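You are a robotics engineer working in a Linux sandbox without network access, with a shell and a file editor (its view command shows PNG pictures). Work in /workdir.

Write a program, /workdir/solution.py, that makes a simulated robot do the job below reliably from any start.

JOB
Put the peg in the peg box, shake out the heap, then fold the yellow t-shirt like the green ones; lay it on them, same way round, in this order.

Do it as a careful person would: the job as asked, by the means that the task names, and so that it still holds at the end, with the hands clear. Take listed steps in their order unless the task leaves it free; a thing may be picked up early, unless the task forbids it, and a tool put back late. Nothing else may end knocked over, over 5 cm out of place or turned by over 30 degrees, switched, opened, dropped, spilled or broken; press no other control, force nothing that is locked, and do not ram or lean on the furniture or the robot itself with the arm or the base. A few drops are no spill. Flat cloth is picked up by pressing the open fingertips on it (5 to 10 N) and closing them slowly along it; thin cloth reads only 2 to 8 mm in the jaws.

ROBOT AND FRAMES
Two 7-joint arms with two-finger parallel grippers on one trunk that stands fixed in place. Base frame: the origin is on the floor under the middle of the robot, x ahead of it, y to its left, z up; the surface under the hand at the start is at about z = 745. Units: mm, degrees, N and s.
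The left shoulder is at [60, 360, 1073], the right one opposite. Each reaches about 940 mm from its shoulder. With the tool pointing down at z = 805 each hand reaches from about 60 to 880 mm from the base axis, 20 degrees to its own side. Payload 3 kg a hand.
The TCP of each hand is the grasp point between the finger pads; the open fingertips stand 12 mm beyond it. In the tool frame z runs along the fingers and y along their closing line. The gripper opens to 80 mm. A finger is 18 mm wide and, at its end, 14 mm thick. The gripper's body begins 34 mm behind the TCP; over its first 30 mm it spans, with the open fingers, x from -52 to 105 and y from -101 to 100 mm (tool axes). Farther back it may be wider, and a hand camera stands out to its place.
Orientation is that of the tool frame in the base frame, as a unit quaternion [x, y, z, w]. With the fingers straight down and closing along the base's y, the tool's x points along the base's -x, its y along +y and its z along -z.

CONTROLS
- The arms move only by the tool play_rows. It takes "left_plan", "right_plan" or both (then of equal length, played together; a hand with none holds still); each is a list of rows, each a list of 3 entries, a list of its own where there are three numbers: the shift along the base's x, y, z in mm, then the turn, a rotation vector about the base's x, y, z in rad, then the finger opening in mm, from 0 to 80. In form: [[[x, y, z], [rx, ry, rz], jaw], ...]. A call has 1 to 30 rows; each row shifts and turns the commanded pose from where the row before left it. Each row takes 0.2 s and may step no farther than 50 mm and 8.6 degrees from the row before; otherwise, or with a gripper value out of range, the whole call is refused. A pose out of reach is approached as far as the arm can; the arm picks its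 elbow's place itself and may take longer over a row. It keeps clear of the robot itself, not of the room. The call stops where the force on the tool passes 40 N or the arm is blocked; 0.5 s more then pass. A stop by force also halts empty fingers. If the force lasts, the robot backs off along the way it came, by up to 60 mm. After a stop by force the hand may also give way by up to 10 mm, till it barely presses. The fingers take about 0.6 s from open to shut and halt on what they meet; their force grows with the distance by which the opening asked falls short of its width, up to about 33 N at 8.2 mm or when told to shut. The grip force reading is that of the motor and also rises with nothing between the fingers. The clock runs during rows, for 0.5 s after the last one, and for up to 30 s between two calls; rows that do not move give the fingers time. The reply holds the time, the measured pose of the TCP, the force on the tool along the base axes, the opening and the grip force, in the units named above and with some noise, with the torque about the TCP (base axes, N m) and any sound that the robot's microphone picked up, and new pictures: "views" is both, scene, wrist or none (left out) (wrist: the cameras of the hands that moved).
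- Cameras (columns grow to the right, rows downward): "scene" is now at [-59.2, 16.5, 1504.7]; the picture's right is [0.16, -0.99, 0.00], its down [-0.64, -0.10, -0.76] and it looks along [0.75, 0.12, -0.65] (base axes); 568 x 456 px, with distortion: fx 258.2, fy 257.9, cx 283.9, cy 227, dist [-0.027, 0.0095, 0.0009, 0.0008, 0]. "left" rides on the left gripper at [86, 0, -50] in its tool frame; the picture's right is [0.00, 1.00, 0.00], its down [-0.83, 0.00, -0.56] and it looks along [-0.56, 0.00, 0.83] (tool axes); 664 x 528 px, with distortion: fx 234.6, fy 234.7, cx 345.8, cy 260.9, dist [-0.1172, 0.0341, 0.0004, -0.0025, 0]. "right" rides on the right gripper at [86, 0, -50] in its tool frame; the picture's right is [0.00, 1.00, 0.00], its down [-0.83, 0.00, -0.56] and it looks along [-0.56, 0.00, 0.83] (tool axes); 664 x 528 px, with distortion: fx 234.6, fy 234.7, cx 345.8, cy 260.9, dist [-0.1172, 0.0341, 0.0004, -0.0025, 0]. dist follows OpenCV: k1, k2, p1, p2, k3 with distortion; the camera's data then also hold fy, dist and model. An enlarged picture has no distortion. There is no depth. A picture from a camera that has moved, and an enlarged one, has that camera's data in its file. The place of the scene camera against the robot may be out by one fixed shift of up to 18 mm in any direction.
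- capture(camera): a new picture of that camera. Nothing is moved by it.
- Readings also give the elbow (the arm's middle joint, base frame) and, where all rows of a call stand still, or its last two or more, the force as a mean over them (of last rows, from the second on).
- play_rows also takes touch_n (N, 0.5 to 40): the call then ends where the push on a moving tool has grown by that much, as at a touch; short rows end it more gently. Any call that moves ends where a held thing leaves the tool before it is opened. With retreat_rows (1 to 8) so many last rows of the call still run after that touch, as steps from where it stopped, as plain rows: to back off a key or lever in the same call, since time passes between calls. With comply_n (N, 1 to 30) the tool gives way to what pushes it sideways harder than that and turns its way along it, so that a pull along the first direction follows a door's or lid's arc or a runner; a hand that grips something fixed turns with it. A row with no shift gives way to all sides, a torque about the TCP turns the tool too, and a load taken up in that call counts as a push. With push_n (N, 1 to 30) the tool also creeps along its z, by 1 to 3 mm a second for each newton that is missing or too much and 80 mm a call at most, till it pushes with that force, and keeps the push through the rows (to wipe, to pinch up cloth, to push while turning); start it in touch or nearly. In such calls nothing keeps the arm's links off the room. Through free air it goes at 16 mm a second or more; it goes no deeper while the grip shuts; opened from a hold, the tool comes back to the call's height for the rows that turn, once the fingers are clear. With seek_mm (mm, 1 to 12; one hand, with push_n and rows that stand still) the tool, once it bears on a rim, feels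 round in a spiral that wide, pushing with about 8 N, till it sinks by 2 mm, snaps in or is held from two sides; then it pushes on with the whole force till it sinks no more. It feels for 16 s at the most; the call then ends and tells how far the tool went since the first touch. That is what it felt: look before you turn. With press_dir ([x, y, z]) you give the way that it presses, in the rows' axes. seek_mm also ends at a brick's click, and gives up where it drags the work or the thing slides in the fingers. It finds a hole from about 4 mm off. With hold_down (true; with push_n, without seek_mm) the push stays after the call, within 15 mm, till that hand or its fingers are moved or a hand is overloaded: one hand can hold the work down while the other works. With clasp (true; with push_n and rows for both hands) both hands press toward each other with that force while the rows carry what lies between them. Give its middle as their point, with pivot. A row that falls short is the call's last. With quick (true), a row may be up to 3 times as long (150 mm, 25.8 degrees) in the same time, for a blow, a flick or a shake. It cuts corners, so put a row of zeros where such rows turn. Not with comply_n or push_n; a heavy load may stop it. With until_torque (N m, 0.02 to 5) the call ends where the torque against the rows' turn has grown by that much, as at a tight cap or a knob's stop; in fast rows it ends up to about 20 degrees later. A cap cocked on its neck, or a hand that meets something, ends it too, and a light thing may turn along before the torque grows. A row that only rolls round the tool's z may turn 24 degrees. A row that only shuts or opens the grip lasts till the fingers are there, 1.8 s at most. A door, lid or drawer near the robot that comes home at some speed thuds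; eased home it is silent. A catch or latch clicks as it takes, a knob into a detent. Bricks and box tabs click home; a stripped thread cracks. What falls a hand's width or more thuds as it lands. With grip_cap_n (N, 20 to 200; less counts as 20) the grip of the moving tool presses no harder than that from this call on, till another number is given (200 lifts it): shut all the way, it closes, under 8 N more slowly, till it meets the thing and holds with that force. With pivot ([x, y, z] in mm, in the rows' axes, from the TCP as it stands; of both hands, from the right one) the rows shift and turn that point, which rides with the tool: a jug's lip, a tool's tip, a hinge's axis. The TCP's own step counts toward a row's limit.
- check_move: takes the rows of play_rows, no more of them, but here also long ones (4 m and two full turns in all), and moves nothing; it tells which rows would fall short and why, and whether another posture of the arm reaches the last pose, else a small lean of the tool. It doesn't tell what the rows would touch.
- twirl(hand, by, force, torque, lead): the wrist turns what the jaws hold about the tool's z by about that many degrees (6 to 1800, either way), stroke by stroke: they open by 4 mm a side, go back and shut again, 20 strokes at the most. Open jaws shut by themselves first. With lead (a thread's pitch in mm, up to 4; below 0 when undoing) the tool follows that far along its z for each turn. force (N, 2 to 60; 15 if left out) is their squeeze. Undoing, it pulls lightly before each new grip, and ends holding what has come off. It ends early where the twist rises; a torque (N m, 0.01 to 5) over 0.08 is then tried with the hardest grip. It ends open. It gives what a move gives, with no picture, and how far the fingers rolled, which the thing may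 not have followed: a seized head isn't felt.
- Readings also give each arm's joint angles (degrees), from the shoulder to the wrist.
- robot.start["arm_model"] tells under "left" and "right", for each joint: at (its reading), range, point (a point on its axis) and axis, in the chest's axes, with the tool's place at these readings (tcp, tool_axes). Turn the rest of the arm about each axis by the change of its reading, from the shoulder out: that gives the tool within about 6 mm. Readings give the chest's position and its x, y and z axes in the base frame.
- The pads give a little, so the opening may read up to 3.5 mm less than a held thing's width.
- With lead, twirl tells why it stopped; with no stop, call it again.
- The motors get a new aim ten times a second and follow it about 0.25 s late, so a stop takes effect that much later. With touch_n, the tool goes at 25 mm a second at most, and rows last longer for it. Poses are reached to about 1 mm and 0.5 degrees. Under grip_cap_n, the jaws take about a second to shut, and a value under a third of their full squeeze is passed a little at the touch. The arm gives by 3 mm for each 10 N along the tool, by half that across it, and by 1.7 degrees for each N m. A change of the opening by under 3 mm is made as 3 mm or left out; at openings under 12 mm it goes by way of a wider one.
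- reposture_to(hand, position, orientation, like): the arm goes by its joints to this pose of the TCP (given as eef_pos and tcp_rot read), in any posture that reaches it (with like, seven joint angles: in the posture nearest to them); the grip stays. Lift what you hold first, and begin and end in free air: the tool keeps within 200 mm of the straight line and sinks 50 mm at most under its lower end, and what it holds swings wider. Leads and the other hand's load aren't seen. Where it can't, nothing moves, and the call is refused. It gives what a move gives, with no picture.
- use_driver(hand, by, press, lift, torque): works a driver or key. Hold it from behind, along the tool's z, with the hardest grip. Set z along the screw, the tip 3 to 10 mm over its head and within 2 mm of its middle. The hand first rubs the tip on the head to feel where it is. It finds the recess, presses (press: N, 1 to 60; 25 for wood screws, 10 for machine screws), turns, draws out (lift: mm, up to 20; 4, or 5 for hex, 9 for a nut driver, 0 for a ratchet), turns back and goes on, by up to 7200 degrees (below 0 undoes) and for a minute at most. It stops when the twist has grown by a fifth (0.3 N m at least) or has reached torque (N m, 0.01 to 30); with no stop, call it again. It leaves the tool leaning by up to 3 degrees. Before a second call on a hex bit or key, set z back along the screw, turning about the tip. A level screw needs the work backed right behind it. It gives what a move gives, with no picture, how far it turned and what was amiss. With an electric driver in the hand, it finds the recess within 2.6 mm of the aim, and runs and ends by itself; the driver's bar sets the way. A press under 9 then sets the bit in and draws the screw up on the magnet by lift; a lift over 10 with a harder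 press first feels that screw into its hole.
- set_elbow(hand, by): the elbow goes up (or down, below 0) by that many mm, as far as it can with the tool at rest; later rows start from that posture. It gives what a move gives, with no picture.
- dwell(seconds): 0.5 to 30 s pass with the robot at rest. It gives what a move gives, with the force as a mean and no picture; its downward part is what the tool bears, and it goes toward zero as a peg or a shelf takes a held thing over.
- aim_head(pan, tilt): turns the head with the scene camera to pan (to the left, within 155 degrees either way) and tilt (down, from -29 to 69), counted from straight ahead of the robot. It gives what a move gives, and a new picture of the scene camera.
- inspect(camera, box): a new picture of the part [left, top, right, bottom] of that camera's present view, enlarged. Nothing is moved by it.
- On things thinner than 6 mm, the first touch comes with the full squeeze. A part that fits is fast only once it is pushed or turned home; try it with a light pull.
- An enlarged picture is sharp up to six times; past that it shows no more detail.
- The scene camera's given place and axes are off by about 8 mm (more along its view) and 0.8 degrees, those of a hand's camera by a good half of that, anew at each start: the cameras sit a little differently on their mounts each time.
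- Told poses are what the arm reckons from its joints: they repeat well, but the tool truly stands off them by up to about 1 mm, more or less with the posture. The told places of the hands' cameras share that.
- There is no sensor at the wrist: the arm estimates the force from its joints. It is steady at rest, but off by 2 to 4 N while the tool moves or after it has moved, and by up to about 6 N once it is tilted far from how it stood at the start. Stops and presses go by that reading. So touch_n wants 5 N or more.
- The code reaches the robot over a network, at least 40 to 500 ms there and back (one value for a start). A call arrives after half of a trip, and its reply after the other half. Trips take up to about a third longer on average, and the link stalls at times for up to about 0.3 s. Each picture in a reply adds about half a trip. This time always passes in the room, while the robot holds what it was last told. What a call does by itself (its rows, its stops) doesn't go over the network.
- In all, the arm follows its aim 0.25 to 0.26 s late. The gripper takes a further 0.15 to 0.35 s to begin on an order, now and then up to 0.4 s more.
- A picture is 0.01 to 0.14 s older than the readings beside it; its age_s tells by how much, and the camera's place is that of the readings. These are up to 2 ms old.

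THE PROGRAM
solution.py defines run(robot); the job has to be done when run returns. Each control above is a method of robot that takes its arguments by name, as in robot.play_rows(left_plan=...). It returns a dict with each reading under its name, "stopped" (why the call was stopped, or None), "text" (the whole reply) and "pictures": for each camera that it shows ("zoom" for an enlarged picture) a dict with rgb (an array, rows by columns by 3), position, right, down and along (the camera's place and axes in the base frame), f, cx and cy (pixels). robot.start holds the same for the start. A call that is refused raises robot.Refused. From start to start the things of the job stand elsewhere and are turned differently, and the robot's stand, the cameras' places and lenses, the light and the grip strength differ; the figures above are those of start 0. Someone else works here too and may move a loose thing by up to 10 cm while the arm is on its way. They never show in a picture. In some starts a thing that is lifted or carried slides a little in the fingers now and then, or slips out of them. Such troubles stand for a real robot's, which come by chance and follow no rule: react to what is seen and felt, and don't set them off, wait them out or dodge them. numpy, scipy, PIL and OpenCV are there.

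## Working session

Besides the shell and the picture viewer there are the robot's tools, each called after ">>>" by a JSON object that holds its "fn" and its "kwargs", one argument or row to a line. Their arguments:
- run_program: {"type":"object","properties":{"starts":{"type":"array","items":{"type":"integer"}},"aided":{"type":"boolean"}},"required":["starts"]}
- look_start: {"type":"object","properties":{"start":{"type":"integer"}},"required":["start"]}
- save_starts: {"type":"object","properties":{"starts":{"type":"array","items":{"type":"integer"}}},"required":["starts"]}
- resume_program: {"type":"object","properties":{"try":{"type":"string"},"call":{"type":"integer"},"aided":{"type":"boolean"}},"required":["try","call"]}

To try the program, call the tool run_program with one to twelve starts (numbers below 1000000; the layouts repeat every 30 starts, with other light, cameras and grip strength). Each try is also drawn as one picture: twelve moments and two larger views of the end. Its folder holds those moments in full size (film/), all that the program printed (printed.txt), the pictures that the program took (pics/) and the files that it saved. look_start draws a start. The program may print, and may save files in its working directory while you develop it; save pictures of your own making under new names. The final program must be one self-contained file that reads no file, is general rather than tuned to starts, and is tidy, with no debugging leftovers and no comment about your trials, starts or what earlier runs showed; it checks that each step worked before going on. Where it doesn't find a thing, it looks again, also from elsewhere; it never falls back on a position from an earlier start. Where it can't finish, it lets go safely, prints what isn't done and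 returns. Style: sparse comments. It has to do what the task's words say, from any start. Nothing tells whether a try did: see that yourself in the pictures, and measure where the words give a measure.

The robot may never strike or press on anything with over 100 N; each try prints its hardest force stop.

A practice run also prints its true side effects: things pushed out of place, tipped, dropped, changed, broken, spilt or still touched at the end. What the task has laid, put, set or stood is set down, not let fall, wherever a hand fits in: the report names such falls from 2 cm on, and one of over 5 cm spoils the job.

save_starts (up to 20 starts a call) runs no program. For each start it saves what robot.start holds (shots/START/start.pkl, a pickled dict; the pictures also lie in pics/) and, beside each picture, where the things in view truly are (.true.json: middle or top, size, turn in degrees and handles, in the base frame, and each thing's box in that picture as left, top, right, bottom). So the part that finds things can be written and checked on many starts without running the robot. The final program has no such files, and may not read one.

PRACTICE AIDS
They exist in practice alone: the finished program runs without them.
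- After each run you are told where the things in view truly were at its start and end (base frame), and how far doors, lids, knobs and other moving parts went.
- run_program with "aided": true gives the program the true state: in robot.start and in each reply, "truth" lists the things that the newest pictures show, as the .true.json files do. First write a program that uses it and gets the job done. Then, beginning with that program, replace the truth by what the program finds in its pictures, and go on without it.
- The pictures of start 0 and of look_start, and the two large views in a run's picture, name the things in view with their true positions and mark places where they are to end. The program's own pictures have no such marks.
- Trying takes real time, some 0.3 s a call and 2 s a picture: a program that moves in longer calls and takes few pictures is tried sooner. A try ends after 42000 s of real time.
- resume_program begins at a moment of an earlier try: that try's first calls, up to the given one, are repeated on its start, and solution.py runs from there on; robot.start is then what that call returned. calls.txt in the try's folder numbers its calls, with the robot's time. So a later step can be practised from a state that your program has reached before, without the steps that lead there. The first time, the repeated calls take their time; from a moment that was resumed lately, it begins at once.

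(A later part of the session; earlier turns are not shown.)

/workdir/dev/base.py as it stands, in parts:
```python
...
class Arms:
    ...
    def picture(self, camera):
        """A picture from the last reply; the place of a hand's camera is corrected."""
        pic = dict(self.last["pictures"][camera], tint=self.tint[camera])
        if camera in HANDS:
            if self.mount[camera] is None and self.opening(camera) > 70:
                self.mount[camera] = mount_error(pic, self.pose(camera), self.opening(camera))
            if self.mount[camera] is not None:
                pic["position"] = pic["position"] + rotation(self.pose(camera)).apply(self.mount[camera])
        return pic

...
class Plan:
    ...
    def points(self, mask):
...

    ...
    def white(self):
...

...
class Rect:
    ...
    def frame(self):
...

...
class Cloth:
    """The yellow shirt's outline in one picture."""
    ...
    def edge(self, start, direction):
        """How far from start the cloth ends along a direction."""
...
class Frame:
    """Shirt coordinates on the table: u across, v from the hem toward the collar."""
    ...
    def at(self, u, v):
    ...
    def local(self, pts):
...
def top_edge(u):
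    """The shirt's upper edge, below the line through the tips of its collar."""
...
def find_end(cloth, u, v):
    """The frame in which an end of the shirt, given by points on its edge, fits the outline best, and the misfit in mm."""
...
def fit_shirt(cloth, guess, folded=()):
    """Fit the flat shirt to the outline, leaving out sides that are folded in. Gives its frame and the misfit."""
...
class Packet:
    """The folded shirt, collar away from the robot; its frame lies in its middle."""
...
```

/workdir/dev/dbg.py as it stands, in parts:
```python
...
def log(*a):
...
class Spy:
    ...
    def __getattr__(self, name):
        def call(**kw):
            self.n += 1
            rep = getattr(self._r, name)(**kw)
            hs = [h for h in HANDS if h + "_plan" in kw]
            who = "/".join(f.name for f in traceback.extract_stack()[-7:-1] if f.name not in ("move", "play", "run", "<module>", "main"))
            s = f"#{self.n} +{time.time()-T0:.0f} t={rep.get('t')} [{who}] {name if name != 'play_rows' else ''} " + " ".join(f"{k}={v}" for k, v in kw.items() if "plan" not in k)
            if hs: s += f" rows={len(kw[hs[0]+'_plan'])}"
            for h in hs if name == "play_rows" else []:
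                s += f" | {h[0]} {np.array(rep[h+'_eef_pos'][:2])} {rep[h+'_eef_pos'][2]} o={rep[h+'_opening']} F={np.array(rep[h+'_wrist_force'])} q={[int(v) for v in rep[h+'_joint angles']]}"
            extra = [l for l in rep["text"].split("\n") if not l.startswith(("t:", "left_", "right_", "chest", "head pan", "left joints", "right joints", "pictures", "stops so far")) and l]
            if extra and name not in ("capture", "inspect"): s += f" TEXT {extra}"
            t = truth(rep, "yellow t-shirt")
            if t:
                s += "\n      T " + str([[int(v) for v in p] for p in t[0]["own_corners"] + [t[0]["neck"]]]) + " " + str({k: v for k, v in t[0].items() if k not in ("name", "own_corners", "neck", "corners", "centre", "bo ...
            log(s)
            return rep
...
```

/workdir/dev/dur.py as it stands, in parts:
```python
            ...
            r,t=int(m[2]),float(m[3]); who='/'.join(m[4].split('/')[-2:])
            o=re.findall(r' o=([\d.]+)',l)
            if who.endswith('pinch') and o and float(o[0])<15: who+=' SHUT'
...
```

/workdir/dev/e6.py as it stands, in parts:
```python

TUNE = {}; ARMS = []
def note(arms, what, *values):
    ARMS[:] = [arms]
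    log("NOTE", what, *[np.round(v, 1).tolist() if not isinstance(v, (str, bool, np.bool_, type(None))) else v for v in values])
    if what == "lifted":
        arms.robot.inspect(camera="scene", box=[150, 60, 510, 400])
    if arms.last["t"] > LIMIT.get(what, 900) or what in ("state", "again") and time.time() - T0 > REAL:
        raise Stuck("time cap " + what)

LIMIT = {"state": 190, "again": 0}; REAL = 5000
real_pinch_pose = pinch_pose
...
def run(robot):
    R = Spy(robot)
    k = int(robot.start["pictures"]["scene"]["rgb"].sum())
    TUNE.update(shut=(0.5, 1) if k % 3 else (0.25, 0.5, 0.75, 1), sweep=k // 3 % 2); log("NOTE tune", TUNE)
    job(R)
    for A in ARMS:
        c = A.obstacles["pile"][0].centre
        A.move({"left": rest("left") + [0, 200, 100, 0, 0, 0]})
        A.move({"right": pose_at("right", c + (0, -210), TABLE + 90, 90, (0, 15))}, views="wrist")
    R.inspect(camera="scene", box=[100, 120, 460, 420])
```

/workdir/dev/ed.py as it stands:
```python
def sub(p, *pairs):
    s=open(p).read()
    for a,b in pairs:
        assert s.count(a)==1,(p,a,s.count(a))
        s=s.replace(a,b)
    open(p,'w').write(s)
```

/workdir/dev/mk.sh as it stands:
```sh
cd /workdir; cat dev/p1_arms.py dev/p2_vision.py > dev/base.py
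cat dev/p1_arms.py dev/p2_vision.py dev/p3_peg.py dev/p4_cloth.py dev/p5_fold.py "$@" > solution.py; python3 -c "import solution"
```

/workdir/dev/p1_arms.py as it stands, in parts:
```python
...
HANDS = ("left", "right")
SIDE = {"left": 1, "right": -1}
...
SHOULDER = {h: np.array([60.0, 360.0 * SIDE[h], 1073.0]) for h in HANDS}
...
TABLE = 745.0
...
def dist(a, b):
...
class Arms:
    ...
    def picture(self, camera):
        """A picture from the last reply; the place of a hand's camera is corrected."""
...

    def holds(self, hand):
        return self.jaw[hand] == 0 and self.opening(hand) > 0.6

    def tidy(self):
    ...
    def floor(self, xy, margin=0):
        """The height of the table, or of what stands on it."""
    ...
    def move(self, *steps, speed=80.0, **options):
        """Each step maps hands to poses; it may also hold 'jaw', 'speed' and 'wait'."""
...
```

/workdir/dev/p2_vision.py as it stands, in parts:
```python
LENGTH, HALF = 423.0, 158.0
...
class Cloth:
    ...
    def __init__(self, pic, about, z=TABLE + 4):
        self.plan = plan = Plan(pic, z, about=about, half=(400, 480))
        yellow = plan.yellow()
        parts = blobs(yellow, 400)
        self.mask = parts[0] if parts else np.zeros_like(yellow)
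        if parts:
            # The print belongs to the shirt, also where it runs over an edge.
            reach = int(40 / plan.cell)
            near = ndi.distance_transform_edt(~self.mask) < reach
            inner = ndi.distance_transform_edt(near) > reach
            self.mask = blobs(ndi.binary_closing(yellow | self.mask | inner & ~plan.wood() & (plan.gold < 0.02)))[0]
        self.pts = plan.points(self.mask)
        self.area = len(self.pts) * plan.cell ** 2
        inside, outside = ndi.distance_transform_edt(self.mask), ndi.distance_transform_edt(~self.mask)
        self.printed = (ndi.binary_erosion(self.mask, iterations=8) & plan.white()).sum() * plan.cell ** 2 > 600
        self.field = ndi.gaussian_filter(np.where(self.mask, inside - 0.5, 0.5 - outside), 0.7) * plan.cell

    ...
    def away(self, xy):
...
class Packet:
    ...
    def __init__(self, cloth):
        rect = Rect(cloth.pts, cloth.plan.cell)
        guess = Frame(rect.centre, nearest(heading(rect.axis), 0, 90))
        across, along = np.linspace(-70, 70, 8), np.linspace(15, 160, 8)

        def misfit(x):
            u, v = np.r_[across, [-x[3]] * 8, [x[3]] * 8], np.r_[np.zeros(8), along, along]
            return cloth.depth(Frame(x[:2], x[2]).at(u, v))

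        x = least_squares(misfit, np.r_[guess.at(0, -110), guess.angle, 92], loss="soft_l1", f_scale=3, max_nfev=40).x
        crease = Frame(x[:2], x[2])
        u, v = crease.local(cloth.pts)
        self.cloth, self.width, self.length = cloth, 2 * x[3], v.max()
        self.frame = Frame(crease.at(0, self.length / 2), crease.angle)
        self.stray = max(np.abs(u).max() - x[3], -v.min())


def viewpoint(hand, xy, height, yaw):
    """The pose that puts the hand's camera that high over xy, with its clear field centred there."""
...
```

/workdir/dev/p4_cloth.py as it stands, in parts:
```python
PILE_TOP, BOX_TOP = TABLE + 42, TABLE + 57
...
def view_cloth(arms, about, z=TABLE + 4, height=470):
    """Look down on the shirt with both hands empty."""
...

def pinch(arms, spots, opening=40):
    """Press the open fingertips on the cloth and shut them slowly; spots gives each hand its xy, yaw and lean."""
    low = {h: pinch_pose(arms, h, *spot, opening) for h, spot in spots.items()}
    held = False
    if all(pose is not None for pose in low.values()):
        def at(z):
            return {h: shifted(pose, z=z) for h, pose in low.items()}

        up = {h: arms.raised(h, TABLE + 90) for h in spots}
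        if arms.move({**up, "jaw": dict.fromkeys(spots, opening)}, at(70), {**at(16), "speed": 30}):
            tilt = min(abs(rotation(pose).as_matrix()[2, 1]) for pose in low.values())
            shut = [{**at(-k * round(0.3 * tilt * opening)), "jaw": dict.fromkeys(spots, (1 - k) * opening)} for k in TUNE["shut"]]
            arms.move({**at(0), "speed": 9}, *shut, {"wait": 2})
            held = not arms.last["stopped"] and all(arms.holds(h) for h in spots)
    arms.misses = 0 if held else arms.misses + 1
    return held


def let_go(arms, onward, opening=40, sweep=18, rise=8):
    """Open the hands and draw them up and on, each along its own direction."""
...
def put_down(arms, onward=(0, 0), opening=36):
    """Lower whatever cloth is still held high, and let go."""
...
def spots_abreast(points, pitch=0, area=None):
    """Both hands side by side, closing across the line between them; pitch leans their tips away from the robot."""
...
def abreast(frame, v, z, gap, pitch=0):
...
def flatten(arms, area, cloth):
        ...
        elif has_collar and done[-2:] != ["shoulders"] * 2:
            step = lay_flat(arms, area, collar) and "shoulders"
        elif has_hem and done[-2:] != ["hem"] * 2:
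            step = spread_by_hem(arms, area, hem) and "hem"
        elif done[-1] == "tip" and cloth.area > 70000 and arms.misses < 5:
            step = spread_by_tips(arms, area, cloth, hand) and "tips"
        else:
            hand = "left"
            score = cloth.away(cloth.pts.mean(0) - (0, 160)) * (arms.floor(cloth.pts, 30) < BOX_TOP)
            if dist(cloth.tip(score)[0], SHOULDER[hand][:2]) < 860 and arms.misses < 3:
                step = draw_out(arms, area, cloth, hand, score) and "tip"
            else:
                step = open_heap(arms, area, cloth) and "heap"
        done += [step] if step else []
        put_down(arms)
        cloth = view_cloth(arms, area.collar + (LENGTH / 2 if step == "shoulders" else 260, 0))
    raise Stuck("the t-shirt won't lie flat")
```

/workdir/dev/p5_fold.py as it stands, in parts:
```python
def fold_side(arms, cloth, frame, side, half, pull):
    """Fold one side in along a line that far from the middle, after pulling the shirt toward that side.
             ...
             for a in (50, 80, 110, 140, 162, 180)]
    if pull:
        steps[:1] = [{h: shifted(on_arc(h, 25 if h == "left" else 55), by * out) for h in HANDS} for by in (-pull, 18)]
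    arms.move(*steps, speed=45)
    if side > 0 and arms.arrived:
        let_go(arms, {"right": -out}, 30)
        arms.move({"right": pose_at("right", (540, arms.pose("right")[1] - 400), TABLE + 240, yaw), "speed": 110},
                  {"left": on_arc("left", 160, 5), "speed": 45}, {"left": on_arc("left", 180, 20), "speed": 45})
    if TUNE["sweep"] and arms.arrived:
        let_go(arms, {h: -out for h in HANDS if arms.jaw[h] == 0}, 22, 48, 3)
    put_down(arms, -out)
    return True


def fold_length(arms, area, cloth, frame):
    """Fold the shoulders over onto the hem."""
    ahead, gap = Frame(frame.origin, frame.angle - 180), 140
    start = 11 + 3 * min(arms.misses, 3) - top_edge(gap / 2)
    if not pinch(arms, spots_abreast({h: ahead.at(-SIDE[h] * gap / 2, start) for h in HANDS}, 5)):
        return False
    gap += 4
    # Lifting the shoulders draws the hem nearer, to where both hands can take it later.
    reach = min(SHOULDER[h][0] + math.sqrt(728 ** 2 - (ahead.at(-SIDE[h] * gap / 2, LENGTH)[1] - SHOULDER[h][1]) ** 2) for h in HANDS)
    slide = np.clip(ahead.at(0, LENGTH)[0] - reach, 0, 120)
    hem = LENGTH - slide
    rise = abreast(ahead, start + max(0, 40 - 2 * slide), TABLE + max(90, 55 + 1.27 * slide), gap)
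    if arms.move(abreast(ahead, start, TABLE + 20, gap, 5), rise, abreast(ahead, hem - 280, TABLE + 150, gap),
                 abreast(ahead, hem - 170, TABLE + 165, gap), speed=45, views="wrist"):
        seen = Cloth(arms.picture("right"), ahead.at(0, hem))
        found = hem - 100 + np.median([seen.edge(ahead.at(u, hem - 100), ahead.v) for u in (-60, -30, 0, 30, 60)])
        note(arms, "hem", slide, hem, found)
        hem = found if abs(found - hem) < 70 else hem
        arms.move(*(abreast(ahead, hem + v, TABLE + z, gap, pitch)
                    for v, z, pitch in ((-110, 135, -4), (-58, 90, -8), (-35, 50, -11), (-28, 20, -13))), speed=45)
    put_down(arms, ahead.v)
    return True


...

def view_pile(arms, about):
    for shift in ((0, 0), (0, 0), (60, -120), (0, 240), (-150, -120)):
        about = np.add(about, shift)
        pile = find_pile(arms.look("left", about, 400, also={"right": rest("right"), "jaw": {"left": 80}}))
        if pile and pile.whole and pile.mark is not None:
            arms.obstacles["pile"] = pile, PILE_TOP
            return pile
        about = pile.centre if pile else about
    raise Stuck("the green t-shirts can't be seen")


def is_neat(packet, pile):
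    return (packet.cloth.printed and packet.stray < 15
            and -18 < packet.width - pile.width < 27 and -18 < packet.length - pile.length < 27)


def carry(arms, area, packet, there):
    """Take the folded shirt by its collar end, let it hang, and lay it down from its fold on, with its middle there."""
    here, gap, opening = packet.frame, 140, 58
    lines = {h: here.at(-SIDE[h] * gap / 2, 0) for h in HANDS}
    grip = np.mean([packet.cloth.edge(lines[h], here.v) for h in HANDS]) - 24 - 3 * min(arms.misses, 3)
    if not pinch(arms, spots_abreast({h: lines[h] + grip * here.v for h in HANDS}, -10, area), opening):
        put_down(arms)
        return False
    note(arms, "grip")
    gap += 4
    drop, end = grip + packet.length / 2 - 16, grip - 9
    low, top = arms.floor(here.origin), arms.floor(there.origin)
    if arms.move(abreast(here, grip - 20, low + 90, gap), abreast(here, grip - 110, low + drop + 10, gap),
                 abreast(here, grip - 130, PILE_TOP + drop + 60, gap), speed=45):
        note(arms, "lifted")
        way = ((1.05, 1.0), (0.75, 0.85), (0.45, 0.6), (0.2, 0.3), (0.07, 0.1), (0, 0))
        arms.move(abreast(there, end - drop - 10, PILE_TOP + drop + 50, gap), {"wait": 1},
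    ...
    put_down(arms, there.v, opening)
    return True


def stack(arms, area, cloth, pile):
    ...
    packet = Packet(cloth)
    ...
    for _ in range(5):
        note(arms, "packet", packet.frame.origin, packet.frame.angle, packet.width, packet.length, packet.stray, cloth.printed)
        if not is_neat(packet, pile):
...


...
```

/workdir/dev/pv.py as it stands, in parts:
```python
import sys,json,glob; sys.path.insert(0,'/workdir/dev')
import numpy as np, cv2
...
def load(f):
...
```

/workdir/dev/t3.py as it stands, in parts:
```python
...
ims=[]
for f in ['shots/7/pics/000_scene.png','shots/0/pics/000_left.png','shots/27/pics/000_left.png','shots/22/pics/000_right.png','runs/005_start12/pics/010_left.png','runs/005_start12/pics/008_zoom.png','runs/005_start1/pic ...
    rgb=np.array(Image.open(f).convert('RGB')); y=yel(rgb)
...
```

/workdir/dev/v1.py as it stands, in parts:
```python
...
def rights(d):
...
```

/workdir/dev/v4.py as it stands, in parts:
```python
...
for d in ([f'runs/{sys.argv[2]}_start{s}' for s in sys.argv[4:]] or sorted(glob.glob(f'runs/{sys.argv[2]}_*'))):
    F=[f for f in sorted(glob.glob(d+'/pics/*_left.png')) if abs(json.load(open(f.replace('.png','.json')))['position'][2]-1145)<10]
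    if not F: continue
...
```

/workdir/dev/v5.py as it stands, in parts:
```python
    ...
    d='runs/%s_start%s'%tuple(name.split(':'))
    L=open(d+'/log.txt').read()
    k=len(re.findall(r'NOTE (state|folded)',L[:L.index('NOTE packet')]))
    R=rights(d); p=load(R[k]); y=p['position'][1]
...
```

View /workdir/out/a.png

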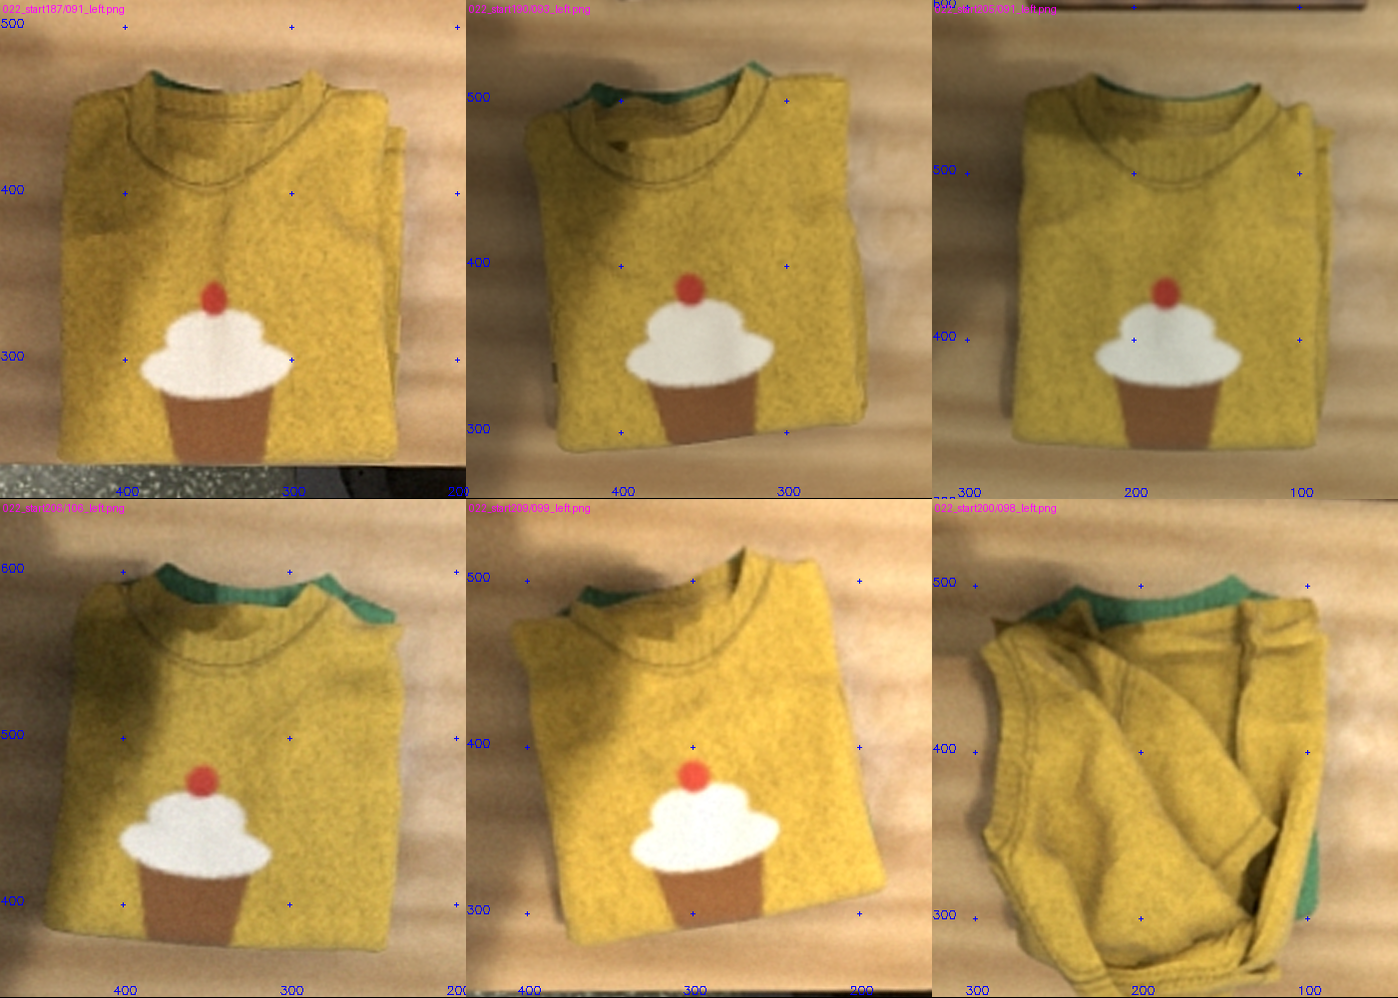

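```bash
cd /workdir; cat > dev/a7.py <<'E'
import sys,glob,re; sys.path.insert(0,'/workdir/dev')
from pv import *
from v1 import rights
import base as B
from scipy import ndimage as ndi
rows=[]
for d in sorted(sum([glob.glob(f'runs/{r}_*') for r in sys.argv[1:]],[])):
    L=open(d+'/log.txt').read()
    if 'NOTE packet' not in L: continue
    k=len(re.findall(r'NOTE (state|folded)',L[:L.index('NOTE packet')]))
    R=rights(d); p=load(R[k-1]); y=p['position'][1]
    # mount correction
    p0=load(d+'/pics/000_right.png')
    c=B.Cloth(p,np.array([540,y]),749)
    m=re.findall(r'NOTE folded \[1, -1\] \S+ \[([-\d.]+), ([-\d.]+)\] ([-\d.]+)',L)[0]
    fr0=B.Frame([float(m[0]),float(m[1])],float(m[2]))
    fr,_=B.fit_shirt(c,fr0,[1,-1])
    line=[l for l in L.split('\n') if 'fold_length/pinch' in l][1]
    o=[float(v) for v in re.findall(r'o=([\d.]+)',line)]
    ah=B.Frame(fr.origin,fr.angle-180)
    dep=[c.edge(ah.at(u,80),-ah.v)-60 for u in (-70,70)]
    wid=[c.edge(ah.at(0,55),s*ah.u) for s in (-1,1)]
    col,mis=B.find_end(c,np.linspace(-75,75,23),B.top_edge(np.linspace(-75,75,23)))
    p=load(R[k]); c2=B.Cloth(p,np.array([570,y]),755); P=B.Packet(c2)
    w=ndi.binary_erosion(c2.mask,iterations=2)&c2.plan.white(); q=c2.plan.points(w)
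    print(d[5:],'depth',dep,'o',o,'wid',wid,'collar',np.round(ah.local(col.origin)),round(mis,1),'| white',len(q)*c2.plan.cell**2,np.round(P.frame.local(q.mean(0))) if len(q) else None, round(P.length))
E
python3 dev/a7.py 018 022; sed -n '/^class Plan/,/^class Cloth/p' dev/p2_vision.py
```

```text
018_start150 depth [np.float64(16.0), np.float64(14.0)] o [3.6, 2.4] wid [np.float64(89.0), np.float64(88.0)] collar [ 1. -6.] 1.2 | white 2772.0 [ -5. -54.] 220
018_start154 depth [np.float64(16.0), np.float64(21.0)] o [2.4, 3.4] wid [np.float64(88.0), np.float64(85.0)] collar [  7. -10.] 1.4 | white 2756.0 [ -5. -51.] 212
018_start155 depth [np.float64(13.0), np.float64(13.0)] o [3.9, 4.3] wid [np.float64(87.0), np.float64(87.0)] collar [ 2. -6.] 1.6 | white 2752.0 [ -8. -56.] 217
018_start157 depth [np.float64(13.0), np.float64(14.0)] o [3.1, 2.2] wid [np.float64(83.0), np.float64(86.0)] collar [ 5. -6.] 1.4 | white 2736.0 [ -6. -62.] 221
018_start159 depth [np.float64(8.0), np.float64(8.0)] o [2.4, 3.1] wid [np.float64(88.0), np.float64(83.0)] collar [ 1. -1.] 1.9 | white 2532.0 [  1. -59.] 216
018_start165 depth [np.float64(15.0), np.float64(10.0)] o [2.5, 3.5] wid [np.float64(86.0), np.float64(81.0)] collar [-2. -4.] 1.3 | white 2648.0 [ -8. -54.] 216
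018_start170 depth [np.float64(14.0), np.float64(13.0)] o [3.5, 3.5] wid [np.float64(80.0), np.float64(90.0)] collar [ 2. -5.] 1.4 | white 2700.0 [ -7. -55.] 223
018_start174 depth [np.float64(11.0), np.float64(12.0)] o [3.4, 6.8] wid [np.float64(84.0), np.float64(83.0)] collar [ 5. -4.] 1.5 | white 2812.0 [  1. -55.] 221
018_start176 depth [np.float64(27.0), np.float64(25.0)] o [4.5, 4.2] wid [np.float64(92.0), np.float64(94.0)] collar [ -1. -17.] 1.0 | white 2760.0 [ -6. -54.] 229
022_start181 depth [np.float64(21.0), np.float64(32.0)] o [1.1, 4.2] wid [np.float64(97.0), np.float64(98.0)] collar [ 12. -14.] 0.8 | white 0.0 None 222
022_start182 depth [np.float64(17.0), np.float64(5.0)] o [4.2, 2.7] wid [np.float64(87.0), np.float64(85.0)] collar [-3. -4.] 1.8 | white 2532.0 [-14. -58.] 221
022_start183 depth [np.float64(20.0), np.float64(17.0)] o [4.3, 5.5] wid [np.float64(91.0), np.float64(90.0)] collar [ -1. -11.] 1.7 | white 2736.0 [ -6. -48.] 201
022_start187 depth [np.float64(12.0), np.float64(9.0)] o [3.6, 3.6] wid [np.float64(90.0), np.float64(89.0)] collar [ 0. -2.] 1.3 | white 2584.0 [ -7. -55.] 215
022_start190 depth [np.float64(17.0), np.float64(9.0)] o [3.2, 2.7] wid [np.float64(90.0), np.float64(92.0)] collar [-8. -6.] 2.3 | white 2536.0 [ -7. -59.] 213
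022_start194 depth [np.float64(14.0), np.float64(7.0)] o [2.4, 2.1] wid [np.float64(92.0), np.float64(101.0)] collar [-1. -3.] 1.8 | white 0.0 None 278
022_start200 depth [np.float64(17.0), np.float64(7.0)] o [3.1, 1.3] wid [np.float64(87.0), np.float64(91.0)] collar [-8. -4.] 2.5 | white 2004.0 [ -7. -78.] 211
022_start205 depth [np.float64(5.0), np.float64(4.0)] o [2.7, 3.6] wid [np.float64(87.0), np.float64(84.0)] collar [4. 2.] 1.9 | white 2484.0 [ -0. -59.] 210
022_start206 depth [np.float64(14.0), np.float64(4.0)] o [4.5, 2.1] wid [np.float64(87.0), np.float64(92.0)] collar [-8. -2.] 1.7 | white 2428.0 [-15. -54.] 215
022_start207 depth [np.float64(20.0), np.float64(16.0)] o [3.4, 3.4] wid [np.float64(92.0), np.float64(90.0)] collar [ -5. -10.] 1.5 | white 2704.0 [ -6. -56.] 208
022_start208 depth [np.float64(8.0), np.float64(11.0)] o [1.0, 2.3] wid [np.float64(91.0), np.float64(90.0)] collar [ 9. -3.] 1.7 | white 168.0 [ 38. -98.] 223
022_start209 depth [np.float64(15.0), np.float64(14.0)] o [2.1, 3.9] wid [np.float64(91.0), np.float64(91.0)] collar [ 4. -6.] 1.4 | white 2808.0 [ -5. -57.] 215
class Plan:
    """A picture redrawn to scale on the level plane at height z."""

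    def __init__(self, pic, z=TABLE, cell=2.0, about=(640, 0), half=(480, 820), place=None):
        self.pic, self.z, self.cell, self.origin = pic, z, cell, np.add(about, half).astype(float)
        grid = self.origin - cell * np.moveaxis(np.indices([int(2 * h / cell) for h in half]), 0, -1)
        world = place(grid) if place else np.dstack([grid, np.full(grid.shape[:2], z)])
        uv = project(pic, world).astype(np.float32)
        self.rgb = cv2.remap(pic["rgb"], uv[..., 0], uv[..., 1], cv2.INTER_LINEAR)
        self.seen = ((uv > 0) & (uv < np.subtract(pic["rgb"].shape[1::-1], 1))).all(-1)
        smooth = cv2.GaussianBlur(self.rgb.astype(np.float32), (0, 0), 0.8)
        r, g, b = np.moveaxis(np.log(smooth + 6), -1, 0)
        wood_rg, wood_gb, wood_b = wood_colour(pic)
        # Colours are taken relative to the table's; a clipped red channel says nothing about hue.
        self.red, self.gold, self.light = r - g - wood_rg, g - b - wood_gb, b - wood_b
        self.red[(smooth[..., 0] > 245) & (self.red < 0) & (self.gold > -0.15)] = 0

    def points(self, mask):
        return self.origin - self.cell * np.argwhere(mask)

    def sample(self, image, pts):
        at = np.moveaxis((self.origin - pts) / self.cell, -1, 0)
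        return ndi.map_coordinates(np.asarray(image, float), at, order=1, mode="nearest")

    def yellow(self):
        return self.gold - 1.5 * np.maximum(np.abs(self.red + 0.03) - 0.03, 0) > 0.2

    def blue(self):
        return (self.gold < -0.46) & (self.red < -0.33)

    def green(self):
        return (self.red < -0.48) & (self.gold > -0.3)

    def white(self):
        return (np.abs(self.red + 0.2) < 0.09) & (np.abs(self.gold + 0.3) < 0.16) & (self.light > -0.6)

    def brown(self):
        return (self.red - 0.6 * self.gold > 0.13) & (self.red > 0)

    def wood(self):
        return (np.abs(self.red - 0.4 * self.gold) < 0.07) & (np.abs(self.gold - 0.03) < 0.17) & (self.light > -0.9)


def table_tint(pic):
    """The table's log ratios of red to green and green to blue, as this camera shows them."""
    rgb = cv2.blur(pic["rgb"], (5, 5))
    u, v = project(pic, np.mgrid[360:940:12, -400:450:12, TABLE:TABLE + 1].reshape(3, -1).T).astype(int).T
    seen = (u >= 0) & (u < rgb.shape[1]) & (v >= 0) & (v < 0.8 * rgb.shape[0])
    r, g, b = np.log(rgb[v[seen], u[seen]] + 6.0).T
    return (np.median(r - g), np.median(g - b)) if seen.sum() > 300 else (0.2, 0.37)


def wood_colour(pic):
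    px = cv2.resize(pic["rgb"], None, fx=0.25, fy=0.25, interpolation=cv2.INTER_AREA).reshape(-1, 3).astype(float)
    (r, g, b), (rg, gb) = np.log(px + 6).T, pic["tint"]
    wood = (np.abs(r - g - rg - 0.02) < 0.16) & (np.abs(g - b - gb - 0.03) < 0.18) & (g - b - gb > r - g - rg - 0.16)
    wood &= (px[:, 0] < 250) & (px[:, 1] > 60)
    if wood.sum() < 50:
        return rg, gb, np.median(b)
    return np.median((r - g)[wood]), np.median((g - b)[wood]), np.median(b[wood])


def blobs(mask, least=20):
    """The filled connected parts of a mask, largest first."""
    labels, _ = ndi.label(ndi.binary_opening(mask))
    sizes = np.bincount(labels.ravel())
    return [ndi.binary_fill_holes(labels == k) for k in np.argsort(-sizes)[:13] if k and sizes[k] >= least]


class Rect:
    """The tightest rectangle round some points; axis runs along its length."""

    def __init__(self, pts, cell):
        centre, (a, b), angle = cv2.minAreaRect(pts.astype(np.float32))
        self.pts, self.centre = pts, np.array(centre)
        self.length, self.width = max(a, b) + cell, min(a, b) + cell
        self.axis = toward(angle if a >= b else angle + 90)
        self.fill = len(pts) * cell ** 2 / (self.length * self.width)

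    def frame(self):
        return Frame(self.centre, heading(self.axis))

    def covers(self, pts, margin):
        u, v = self.frame().local(pts)
        return (np.abs(u) < self.width / 2 + margin) & (np.abs(v) < self.length / 2 + margin)


def find_peg(pic, z=TABLE + 20):
    plan = Plan(pic, z)
    for blob in blobs(ndi.binary_closing(ndi.binary_opening(plan.blue(), np.ones((2, 2))), np.ones((3, 3)), 3), 100):
        peg = Rect(plan.points(blob), plan.cell)
        if 45 < peg.length < 120 and peg.width < 55:
            peg.axis = np.linalg.eigh(np.cov(peg.pts.T))[1][:, 1]
            return peg
    return None


def find_box(pic):
    plan = Plan(pic, TABLE + 52)
    for blob in blobs(ndi.binary_closing(plan.white()), 600):
        box = Rect(plan.points(blob), plan.cell)
        if not (85 < box.length < 175 and 60 < box.width < 150 and box.fill > 0.78):
            continue
        ring = ndi.binary_dilation(blob, iterations=8) & ~ndi.binary_dilation(blob, iterations=2)
        if ((plan.red > -0.12) & plan.seen)[ring].mean() > 0.8 and plan.brown()[blob].mean() < 0.04:
            return box
    return None


def find_pile(pic, z=TABLE + 30):
    """The green pile; its axis points from the print to the collar."""
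    plan = Plan(pic, z)
    for blob in blobs(plan.green(), 3000)[:1]:
        hull = np.zeros(blob.shape, np.uint8)
        cv2.fillConvexPoly(hull, cv2.convexHull(np.argwhere(blob)[:, ::-1].astype(np.int32)), 1)
        pile = Rect(plan.points(hull > 0), plan.cell)
        pile.whole = plan.seen[ndi.binary_dilation(hull, iterations=4)].all() and pile.fill > 0.88
        marks = blobs(ndi.binary_erosion(hull, iterations=6) & plan.white() & ~blob | blob & plan.white(), 150)
        pile.mark = plan.points(marks[0]).mean(0) if marks else None
        if marks and (pile.centre - pile.mark) @ pile.axis < 0:
            pile.axis = -pile.axis
        return pile
    return None


def table_corner(*pics):
    """The x of the table's near edge and the y of its right one."""
    for pic in pics:
        plan = Plan(pic, cell=4, about=(600, -200), half=(520, 700))
        for top in blobs(ndi.binary_opening(plan.wood() | plan.yellow(), iterations=3), 5000)[:1]:
            return np.percentile(plan.points(top), 0.3, axis=0)
    raise Stuck("the table's edges can't be seen")


class Cloth:
```

```bash
cd /workdir; ls runs/022_start206 | head -20; nproc; for s in 022_start187 022_start190 022_start205 022_start206 022_start209 018_start150 018_start154 018_start155 018_start159 018_start165 018_start174; do f=$(ls runs/$s/pics/*.true.json 2>/dev/null | tail -1); echo $s $f; done; grep -h "^      T" runs/022_start206/log.txt | tail -1; cat shots/1000/pics/*scene.true.json | head -120 | tr -d ' \n' | cut -c1-1500
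```

```text
calls.txt
film
film.png
log.txt
pics
printed.txt
solution.py
2
022_start187
022_start190
022_start205
022_start206
022_start209
018_start150
018_start154
018_start155
018_start159
018_start165
018_start174
      T [[572, 358, 804], [568, 288, 804], [482, 268, 798], [500, 378, 795], [574, 341, 789]] {'top_z': 822.0, 'lies_open': 0.26}
{"time_s":0.0,"things":[{"name":"peg","centre":[632.0,413.0,763.0],"size":[76.0,21.0,16.0],"yaw":-156.0,"tilt":0,"foot_top_z":[755.0,771.0],"box":[163,240,171,258]},{"name":"pegpot","top":[667.0,315.0,759.0],"size":[109.0,79.0],"yaw":84.0},{"name":"yellowt-shirt","centre":[723.0,-326.0,777.0],"corners":[[610.0,-320.0,749.0],[814.0,-415.0,753.0],[832.0,-327.0,747.0],[618.0,-263.0,748.0]],"top_z":856.0,"own_corners":[[652.0,-362.0,746.0],[716.0,-325.0,746.0],[808.0,-397.0,746.0],[642.0,-277.0,746.0]],"lies_open":0.21,"neck":[809.0,-313.0,750.0],"box":[340,208,386,253]},{"name":"pegbox","centre":[667.0,315.0,777.0],"size":[115.0,85.0,45.0],"yaw":84.0,"tilt":0,"foot_top_z":[755.0,800.0],"box":[175,226,212,252]},{"name":"smallboard","centre":[661.0,310.0,750.0],"size":[230.0,130.0,10.0],"yaw":-80.0,"tilt":0,"foot_top_z":[745.0,755.0],"box":[163,229,229,264]},{"name":"foldedgreent-shirt","centre":[412.0,355.0,776.0],"size":[189.0,229.0,21.0],"yaw":-82.0,"tilt":0,"foot_top_z":[766.0,787.0],"box":[125,269,196,337]},{"name":"foldedgreent-shirt","centre":[423.0,365.0,755.0],"size":[189.0,229.0,21.0],"yaw":-85.0,"tilt":0,"foot_top_z":[743.0,767.0],"box":[125,276,197,338]}]}
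```

```bash
cd /workdir/dev; cat > /tmp/e.py <<'E'
from ed import sub
sub('p1_arms.py', ('''    def holds(self, hand):
        return self.jaw[hand] == 0 and self.opening(hand) > 0.6
''','''    def holds(self, hand, least=0.6):
        return self.jaw[hand] == 0 and self.opening(hand) > least
'''))
sub('p2_vision.py',
('''        self.printed = (ndi.binary_erosion(self.mask, iterations=8) & plan.white()).sum() * plan.cell ** 2 > 600
''','''        self.mark = plan.points(ndi.binary_erosion(self.mask, iterations=8) & plan.white())
        self.printed = len(self.mark) * plan.cell ** 2 > 600
'''),
('''        across, along = np.linspace(-70, 70, 8), np.linspace(15, 160, 8)
''','''        across, along = np.r_[-76:-51:8, 52:77:8], np.linspace(15, 160, 8)
'''),
('''        x = least_squares(misfit, np.r_[guess.at(0, -110), guess.angle, 92], loss="soft_l1", f_scale=3, max_nfev=40).x
''','''        x = np.r_[guess.at(0, guess.local(cloth.pts)[1].min()), guess.angle, 92]
        x = least_squares(misfit, x, loss="soft_l1", f_scale=3, max_nfev=40).x
'''),
('''        self.stray = max(np.abs(u).max() - x[3], -v.min())
''','''        self.stray = max(np.abs(u).max() - x[3], -v.min())
        u, v = crease.local(cloth.plan.points(cloth.mask & cloth.plan.white()))
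        self.front_up = ((np.abs(u) < 55) & (v > 15) & (v < 100)).sum() * cloth.plan.cell ** 2 > 2150
'''))
sub('p2_vision.py',
('''        self.mark = plan.points(ndi.binary_erosion(self.mask, iterations=8) & plan.white())
        self.printed = len(self.mark) * plan.cell ** 2 > 600
''','''        self.printed = (ndi.binary_erosion(self.mask, iterations=8) & plan.white()).sum() * plan.cell ** 2 > 600
'''))
sub('p4_cloth.py',
('''def pinch(arms, spots, opening=40):
    """Press the open fingertips on the cloth and shut them slowly; spots gives each hand its xy, yaw and lean."""
''','''def pinch(arms, spots, opening=40, least=0.6):
    """Press the open fingertips on the cloth and shut them slowly; spots gives each hand its xy, yaw and lean.
    Tells whether every hand then holds at least that thickness."""
'''),
('''for k in TUNE["shut"]]
            arms.move({**at(0), "speed": 9}, *shut, {"wait": 2})
            held = not arms.last["stopped"] and all(arms.holds(h) for h in spots)
''','''for k in (0.25, 0.5, 0.75, 1)]
            arms.move({**at(0), "speed": 9}, *shut, {"wait": 2})
            if "left the tool" in arms.last["text"]:
                # A thick fold that gives way between the half-shut fingers reads as a loss.
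                arms.move(shut[-1], {"wait": 2})
            held = not arms.last["stopped"] and all(arms.holds(h, least) for h in spots)
'''),
('''            score = cloth.away(cloth.pts.mean(0) - (0, 160)) * (arms.floor(cloth.pts, 30) < BOX_TOP)
''','''            level = arms.floor(cloth.pts, 35) == np.minimum(arms.floor(cloth.pts, -35), PILE_TOP)
            score = cloth.away(cloth.pts.mean(0) - (0, 160)) * level
'''))
s=open('p5_fold.py').read()
a=s.index('def fold_length'); b=s.index('def view_pile')
s=s[:a]+'''def lift_shoulders(arms, cloth, ahead, gap):
    """Take the shoulders beside the collar and try the grip with a small lift."""
    misses = arms.misses
    lines = {h: ahead.at(-SIDE[h] * (gap - 4) / 2, 80) for h in HANDS}
    back = {h: np.clip(cloth.edge(lines[h], -ahead.v), 55, 78) - 14 - 5 * min(misses, 3) for h in HANDS}
    if pinch(arms, spots_abreast({h: lines[h] - back[h] * ahead.v for h in HANDS}, 5), least=1.6):
        raised = arms.move(abreast(ahead, 20, TABLE + 20, gap, 5), abreast(ahead, 28, TABLE + 70, gap), speed=45)
        if raised and all(arms.holds(h, 1.3) for h in HANDS):
            return True
        arms.move(abreast(ahead, 8, TABLE + 8, gap), speed=45)
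        arms.misses = misses + 1
    put_down(arms, -ahead.v)
    return False


def fold_length(arms, cloth, frame):
    """Fold the shoulders over onto the hem."""
    ahead, gap = Frame(frame.origin, frame.angle - 180), 144
    if not lift_shoulders(arms, cloth, ahead, gap):
        return False
    # Lifting the shoulders draws the hem nearer, to where both hands can take it later.
    reach = min(SHOULDER[h][0] + math.sqrt(728 ** 2 - (ahead.at(-SIDE[h] * gap / 2, LENGTH)[1] - SHOULDER[h][1]) ** 2) for h in HANDS)
    slide = np.clip(ahead.at(0, LENGTH)[0] - reach, 0, 120)
    hem = LENGTH - slide
    rise = abreast(ahead, 20 + max(0, 40 - 2 * slide), TABLE + max(90, 55 + 1.27 * slide), gap)
    if arms.move(rise, abreast(ahead, hem - 280, TABLE + 150, gap), abreast(ahead, hem - 170, TABLE + 165, gap), speed=45, views="wrist"):
        seen = Cloth(arms.picture("right"), ahead.at(0, hem))
        found = hem - 100 + np.median([seen.edge(ahead.at(u, hem - 100), ahead.v) for u in (-60, -30, 0, 30, 60)])
        note(arms, "hem", slide, hem, found)
        over = Frame(ahead.at(3, found if abs(found - hem) < 70 else hem), ahead.angle)
        way = ((-107, 135, -4), (-54, 90, -8), (-31, 50, -11), (-24, 20, -13))
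        if arms.move(*(abreast(over, v, TABLE + z, gap, pitch) for v, z, pitch in way), speed=45):
            # The fingers stroke the collar flat as they leave.
            let_go(arms, dict.fromkeys(HANDS, ahead.v), 32, 40, -3)
    put_down(arms, ahead.v)
    return True


def fold(arms, area, cloth, frame, pile):
    """Fold the flat shirt to the pile's size. Gives its outline, and whether each fold came out straight."""
    half, excess, done = pile.width / 2, 0, []
    # The left hand must reach the right sleeve afterwards.
    short = dist(frame.at(-235, -105), SHOULDER["left"][:2]) - 815
    pull = min(short, area.left - 183 - frame.origin[1], 120)
    for _ in range(12):
        side = -1 if done else 1
        pull = pull if side > 0 and pull > 15 else 0
        if len(done) == 2:
            if fold_length(arms, cloth, frame):
                return view_cloth(arms, frame.at(0, -0.6 * LENGTH), TABLE + 10), True
        elif fold_side(arms, cloth, frame, side, half - excess / 2, pull):
            done.append(side)
            frame = Frame(frame.at(side * 8 + pull, 0), frame.angle)
        put_down(arms)
        cloth = view_cloth(arms, frame.at(0, -LENGTH / 2))
        frame, misfit = fit_shirt(cloth, frame, done)
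        creases = np.array([cloth.edge(frame.at(0, v), s * frame.u) for s in done for v in (-60, -130, -210, -300, -400)])
        note(arms, "folded", done, pull, frame.origin, frame.angle, misfit, creases)
        if misfit > 10 or (np.abs(creases - half - 4) > 19).any() or arms.misses > 3:
            break
        excess = creases.mean() - half - 4 if done else 0
    return cloth, False


'''+s[b:]
open('p5_fold.py','w').write(s)
sub('p5_fold.py',
('''    if TUNE["sweep"] and arms.arrived:
        let_go(arms, {h: -out for h in HANDS if arms.jaw[h] == 0}, 22, 48, 3)
''',''),
('packet.cloth.printed and packet.stray < 15','packet.front_up and packet.stray < 15'),
('''    here, gap, opening = packet.frame, 140, 58
    lines = {h: here.at(-SIDE[h] * gap / 2, 0) for h in HANDS}
    grip = np.mean([packet.cloth.edge(lines[h], here.v) for h in HANDS]) - 24 - 3 * min(arms.misses, 3)
    if not pinch(arms, spots_abreast({h: lines[h] + grip * here.v for h in HANDS}, -10, area), opening):
        put_down(arms)
''','''    here, gap = packet.frame, 140
    lines = {h: here.at(-SIDE[h] * gap / 2, 0) for h in HANDS}
    # The grip must reach the hem, which lies hidden under the shoulders; the far fingers stand on the table.
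    edge = np.mean([packet.cloth.edge(lines[h], here.v) for h in HANDS])
    grip = np.clip(0.44 * LENGTH - packet.length / 2, edge - 30, edge - 20)
    opening = round(2 * (edge - grip)) + 10
    if not pinch(arms, spots_abreast({h: lines[h] + grip * here.v for h in HANDS}, -10, area), opening, 2):
        put_down(arms, opening=opening)
'''),
('packet.stray, cloth.printed)','packet.stray, packet.front_up)'))
E
PYTHONPATH=. python3 /tmp/e.py; cd ..; for r in 018 022; do for d in runs/${r}_*; do grep -q "NOTE grip" $d/log.txt && echo $d $(grep -B3 -m1 "NOTE grip" $d/log.txt | grep "carry/pinch" | tail -1 | grep -o "[lr] \[[^]]*\] [0-9.]* o=[0-9.]*") $(grep -m1 "NOTE packet" $d/log.txt); done; done
```

```text
runs/018_start150 l [706. 21.] 766.4 o=7.2 r [ 707. -121.] 765.9 o=4.4 NOTE packet [618.0, -50.3] 0.6 196.7 219.5 1.8 True
runs/018_start154 l [696. 8.] 766.1 o=4.1 r [ 694. -135.] 764.5 o=3.8 NOTE packet [612.0, -61.4] -0.5 182.1 208.5 4.4 True
runs/018_start155 l [649. -86.] 765.9 o=6.6 r [ 639. -228.] 764.9 o=5.1 NOTE packet [561.7, -149.6] -4.0 188.5 216.3 4.0 True
runs/018_start157 l [696. -13.] 765.5 o=3.7 r [ 686. -155.] 764.5 o=6.2 NOTE packet [608.5, -77.3] -4.1 182.6 220.0 3.5 True
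runs/018_start159 l [ 629. -103.] 765.4 o=6.3 r [ 624. -244.] 764.9 o=5.2 NOTE packet [542.1, -169.3] -1.3 175.1 216.6 2.3 True
runs/018_start165 l [704. 7.] 766.3 o=8.1 r [ 702. -135.] 764.5 o=5.1 NOTE packet [619.2, -61.1] -1.0 178.3 220.4 1.8 True
runs/018_start170 l [ 633. -115.] 765.8 o=6.3 r [ 621. -256.] 764.5 o=6.6 NOTE packet [538.6, -176.3] -4.6 189.7 220.9 6.6 True
runs/018_start174 l [656. -69.] 765.4 o=6.5 r [ 647. -209.] 764.2 o=4.6 NOTE packet [567.1, -133.0] -2.9 184.3 222.0 3.6 True
runs/018_start176 l [702. 1.] 765.7 o=8.2 r [ 698. -141.] 765.4 o=4.2 NOTE packet [612.0, -67.0] -1.4 184.0 222.4 2.6 True
runs/022_start187 l [680. -10.] 764.3 o=5.7 r [ 671. -151.] 765.1 o=6.3 NOTE packet [601.6, -74.1] -3.7 182.8 218.1 4.1 True
runs/022_start190 l [682. 9.] 765.5 o=9.9 r [ 673. -132.] 765.6 o=7.7 NOTE packet [605.0, -56.2] -3.8 178.5 214.3 3.1 True
runs/022_start200 l [631. -90.] 765.7 o=4.7 r [ 605. -228.] 764.9 o=7.0 NOTE packet [541.2, -141.3] -11.7 187.9 212.0 8.5 True
runs/022_start205 l [630. -83.] 766.8 o=6.0 r [ 621. -223.] 764.5 o=8.1 NOTE packet [551.8, -146.9] -3.2 179.7 212.2 2.0 True
runs/022_start206 l [678. -9.] 765.4 o=12.6 r [ 668. -150.] 764.7 o=9.1 NOTE packet [601.5, -75.4] -1.6 184.0 218.7 2.9 True
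runs/022_start209 l [650. -51.] 765.3 o=8.6 r [ 634. -192.] 765.6 o=6.6 NOTE packet [569.1, -112.1] -6.4 178.8 215.1 3.7 True
```

```bash
cd /workdir/dev; cat > /tmp/e.py <<'E'
from ed import sub
sub('p5_fold.py',('0.44 * LENGTH','0.43 * LENGTH'),('- 16, grip - 9','- 16, grip - 5'))
sub('e6.py',('TUNE = {}; ARMS','ARMS'),('''    k = int(robot.start["pictures"]["scene"]["rgb"].sum())
    TUNE.update(shut=(0.5, 1) if k % 3 else (0.25, 0.5, 0.75, 1), sweep=k // 3 % 2); log("NOTE tune", TUNE)
''',''),('LIMIT = {"state": 190, "again": 0}; REAL = 5000','LIMIT = {}; REAL = 9000'),('what in ("state", "again")','what in ("state", "again", "folded")'),
('''    if what == "lifted":
        arms.robot.inspect(camera="scene", box=[150, 60, 510, 400])
''',''))
sub('dbg.py',('''+ " " + str({k: v''','''+ " size " + str([round(dist(t[0]["corners"][i][:2], t[0]["corners"][i - 1][:2])) for i in range(4)]) + str({k: v'''))
E
PYTHONPATH=. python3 /tmp/e.py; cd ..; sh dev/mk.sh dev/dbg.py dev/e6.py; python3 dev/v5.py out/a.png 022:183 022:207 022:200 022:182 022:206; cat > /tmp/f.py <<'E'
import sys,glob,re; sys.path.insert(0,'/workdir/dev')
from pv import *
from v1 import rights
import base as B
for d in sorted(glob.glob('runs/018_*')+glob.glob('runs/022_*')):
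    L=open(d+'/log.txt').read()
    if 'NOTE packet' not in L: continue
    k=len(re.findall(r'NOTE (state|folded)',L[:L.index('NOTE packet')]))
    R=rights(d); p=load(R[k]); out=[]
    cs=[B.Cloth(p,np.array([570,p['position'][1]]),755)]
    if 'NOTE stacked' in L:
        F=[f for f in sorted(glob.glob(d+'/pics/*_left.png')) if abs(json.load(open(f.replace('.png','.json')))['position'][2]-1145)<10]
        p=load(F[-1]); cs.append(B.Cloth(p,p['position'][:2],797))
    for c in cs:
        P=B.Packet(c); u,v=P.frame.local(c.plan.points(c.mask&c.plan.white())); v=v+P.length/2
        out.append((round(P.width),round(P.length),round(P.stray),round(P.frame.angle,1),int(((abs(u)<55)&(v>15)&(v<100)).sum()*4),bool(P.front_up)))
    print(d[5:],out)
E
python3 /tmp/f.py | sed 's/np.float64//g'; sh dev/mock.sh 0 9 2>&1 | tail -20
```

```text
022:183 191.05249363347002 200.29196539568517 3.208261653153187
022:207 177.0804563069973 208.57184932691186 8.56355104947535
022:200 187.5071070230798 216.75065466079968 3.6278164393534382
022:182 184.0790409203799 222.15475800730806 16.773493119471624
022:206 181.4769966233321 215.19785499059046 2.4643054557967474
018_start150 [(196, 220, 3, (0.8), 2812, True), (195, 224, 1, (11.3), 2788, True)]
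018_start154 [(185, 211, 3, (-0.2), 2820, True), (189, 224, 2, (0.2), 2924, True)]
018_start155 [(190, 216, 5, (-2.8), 2796, True), (194, 222, 2, (6.2), 2820, True)]
018_start157 [(184, 222, 4, (-3.8), 2776, True), (211, 229, 8, (-6.6), 3268, True)]
018_start159 [(174, 217, 3, (-1.0), 2620, True), (182, 218, 1, (0.1), 2904, True)]
018_start165 [(177, 216, 2, (-0.1), 2672, True), (182, 217, 3, (-4.3), 2732, True)]
018_start170 [(192, 224, 6, (-3.2), 2736, True), (140, 308, 54, (46.7), 0, False)]
018_start174 [(183, 220, 3, (-3.1), 2936, True), (190, 218, 3, (-1.8), 3384, True)]
018_start176 [(189, 229, 3, (-0.7), 2812, True), (190, 223, 11, (-5.9), 3084, True)]
022_start181 [(192, 218, 13, (4.1), 0, False)]
022_start182 [(184, 222, 17, (-11.4), 2596, True)]
022_start183 [(191, 200, 3, (-0.1), 2800, True)]
022_start187 [(180, 216, 4, (-2.7), 2636, True), (198, 228, 3, (0.1), 3040, True)]
022_start190 [(178, 214, 4, (-3.2), 2592, True), (183, 212, 4, (5.8), 2840, True)]
022_start194 [(189, 422, 12, (-0.1), 0, False)]
022_start200 [(188, 217, 4, (-13.1), 2084, False), (186, 222, 39, (-5.6), 0, False)]
022_start205 [(176, 210, 3, (-3.2), 2544, True), (182, 216, 2, (-1.6), 2712, True)]
022_start206 [(181, 215, 2, (-1.5), 2484, True), (197, 211, 5, (-4.0), 2760, True)]
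022_start207 [(177, 209, 9, (-1.7), 2772, True)]
022_start208 [(184, 233, 5, (12.3), 200, False)]
022_start209 [(177, 216, 4, (-5.9), 2856, True), (184, 210, 4, (10.2), 2988, True)]
Not done: fold the t-shirt, lay it on the green ones (the t-shirt won't lie flat).
END 0 300.2
   REACH right [435. 495. 900.] 725
   REACH right [435. 495. 878.] 729
   REACH right [435. 495. 856.] 734
   REACH right [435. 495. 856.] 734
#96 +13 t=173.8 [do_job/flatten/open_heap]  quick=True rows=13 | r [435. 495.] 855.5 o=3.0 F=[0. 0. 0.] q=[21,
   REACH right [435. 495. 930.] 720
Not done: fold the t-shirt, lay it on the green ones (the t-shirt won't lie flat).
END 9 271.2
   REACH left [ 820. -131.  824.] 714
#98 +15 t=199.8 [flatten/spread_by_hem/put_down/let_go]   rows=4 | l [ 830. -131.] 893.5 o=36.0 F=[0. 0. 0.] q
   REACH left [ 820. -129.  824.] 713
#105 +16 t=217.4 [flatten/spread_by_hem/put_down/let_go]   rows=4 | l [ 830. -129.] 894.4 o=36.0 F=[0. 0. 0.] 
   REACH left [ 820. -129.  824.] 713
#123 +18 t=264.8 [flatten/spread_by_hem/put_down/let_go]   rows=4 | l [ 830. -129.] 893.5 o=36.0 F=[0. 0. 0.] 
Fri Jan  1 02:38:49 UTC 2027
```

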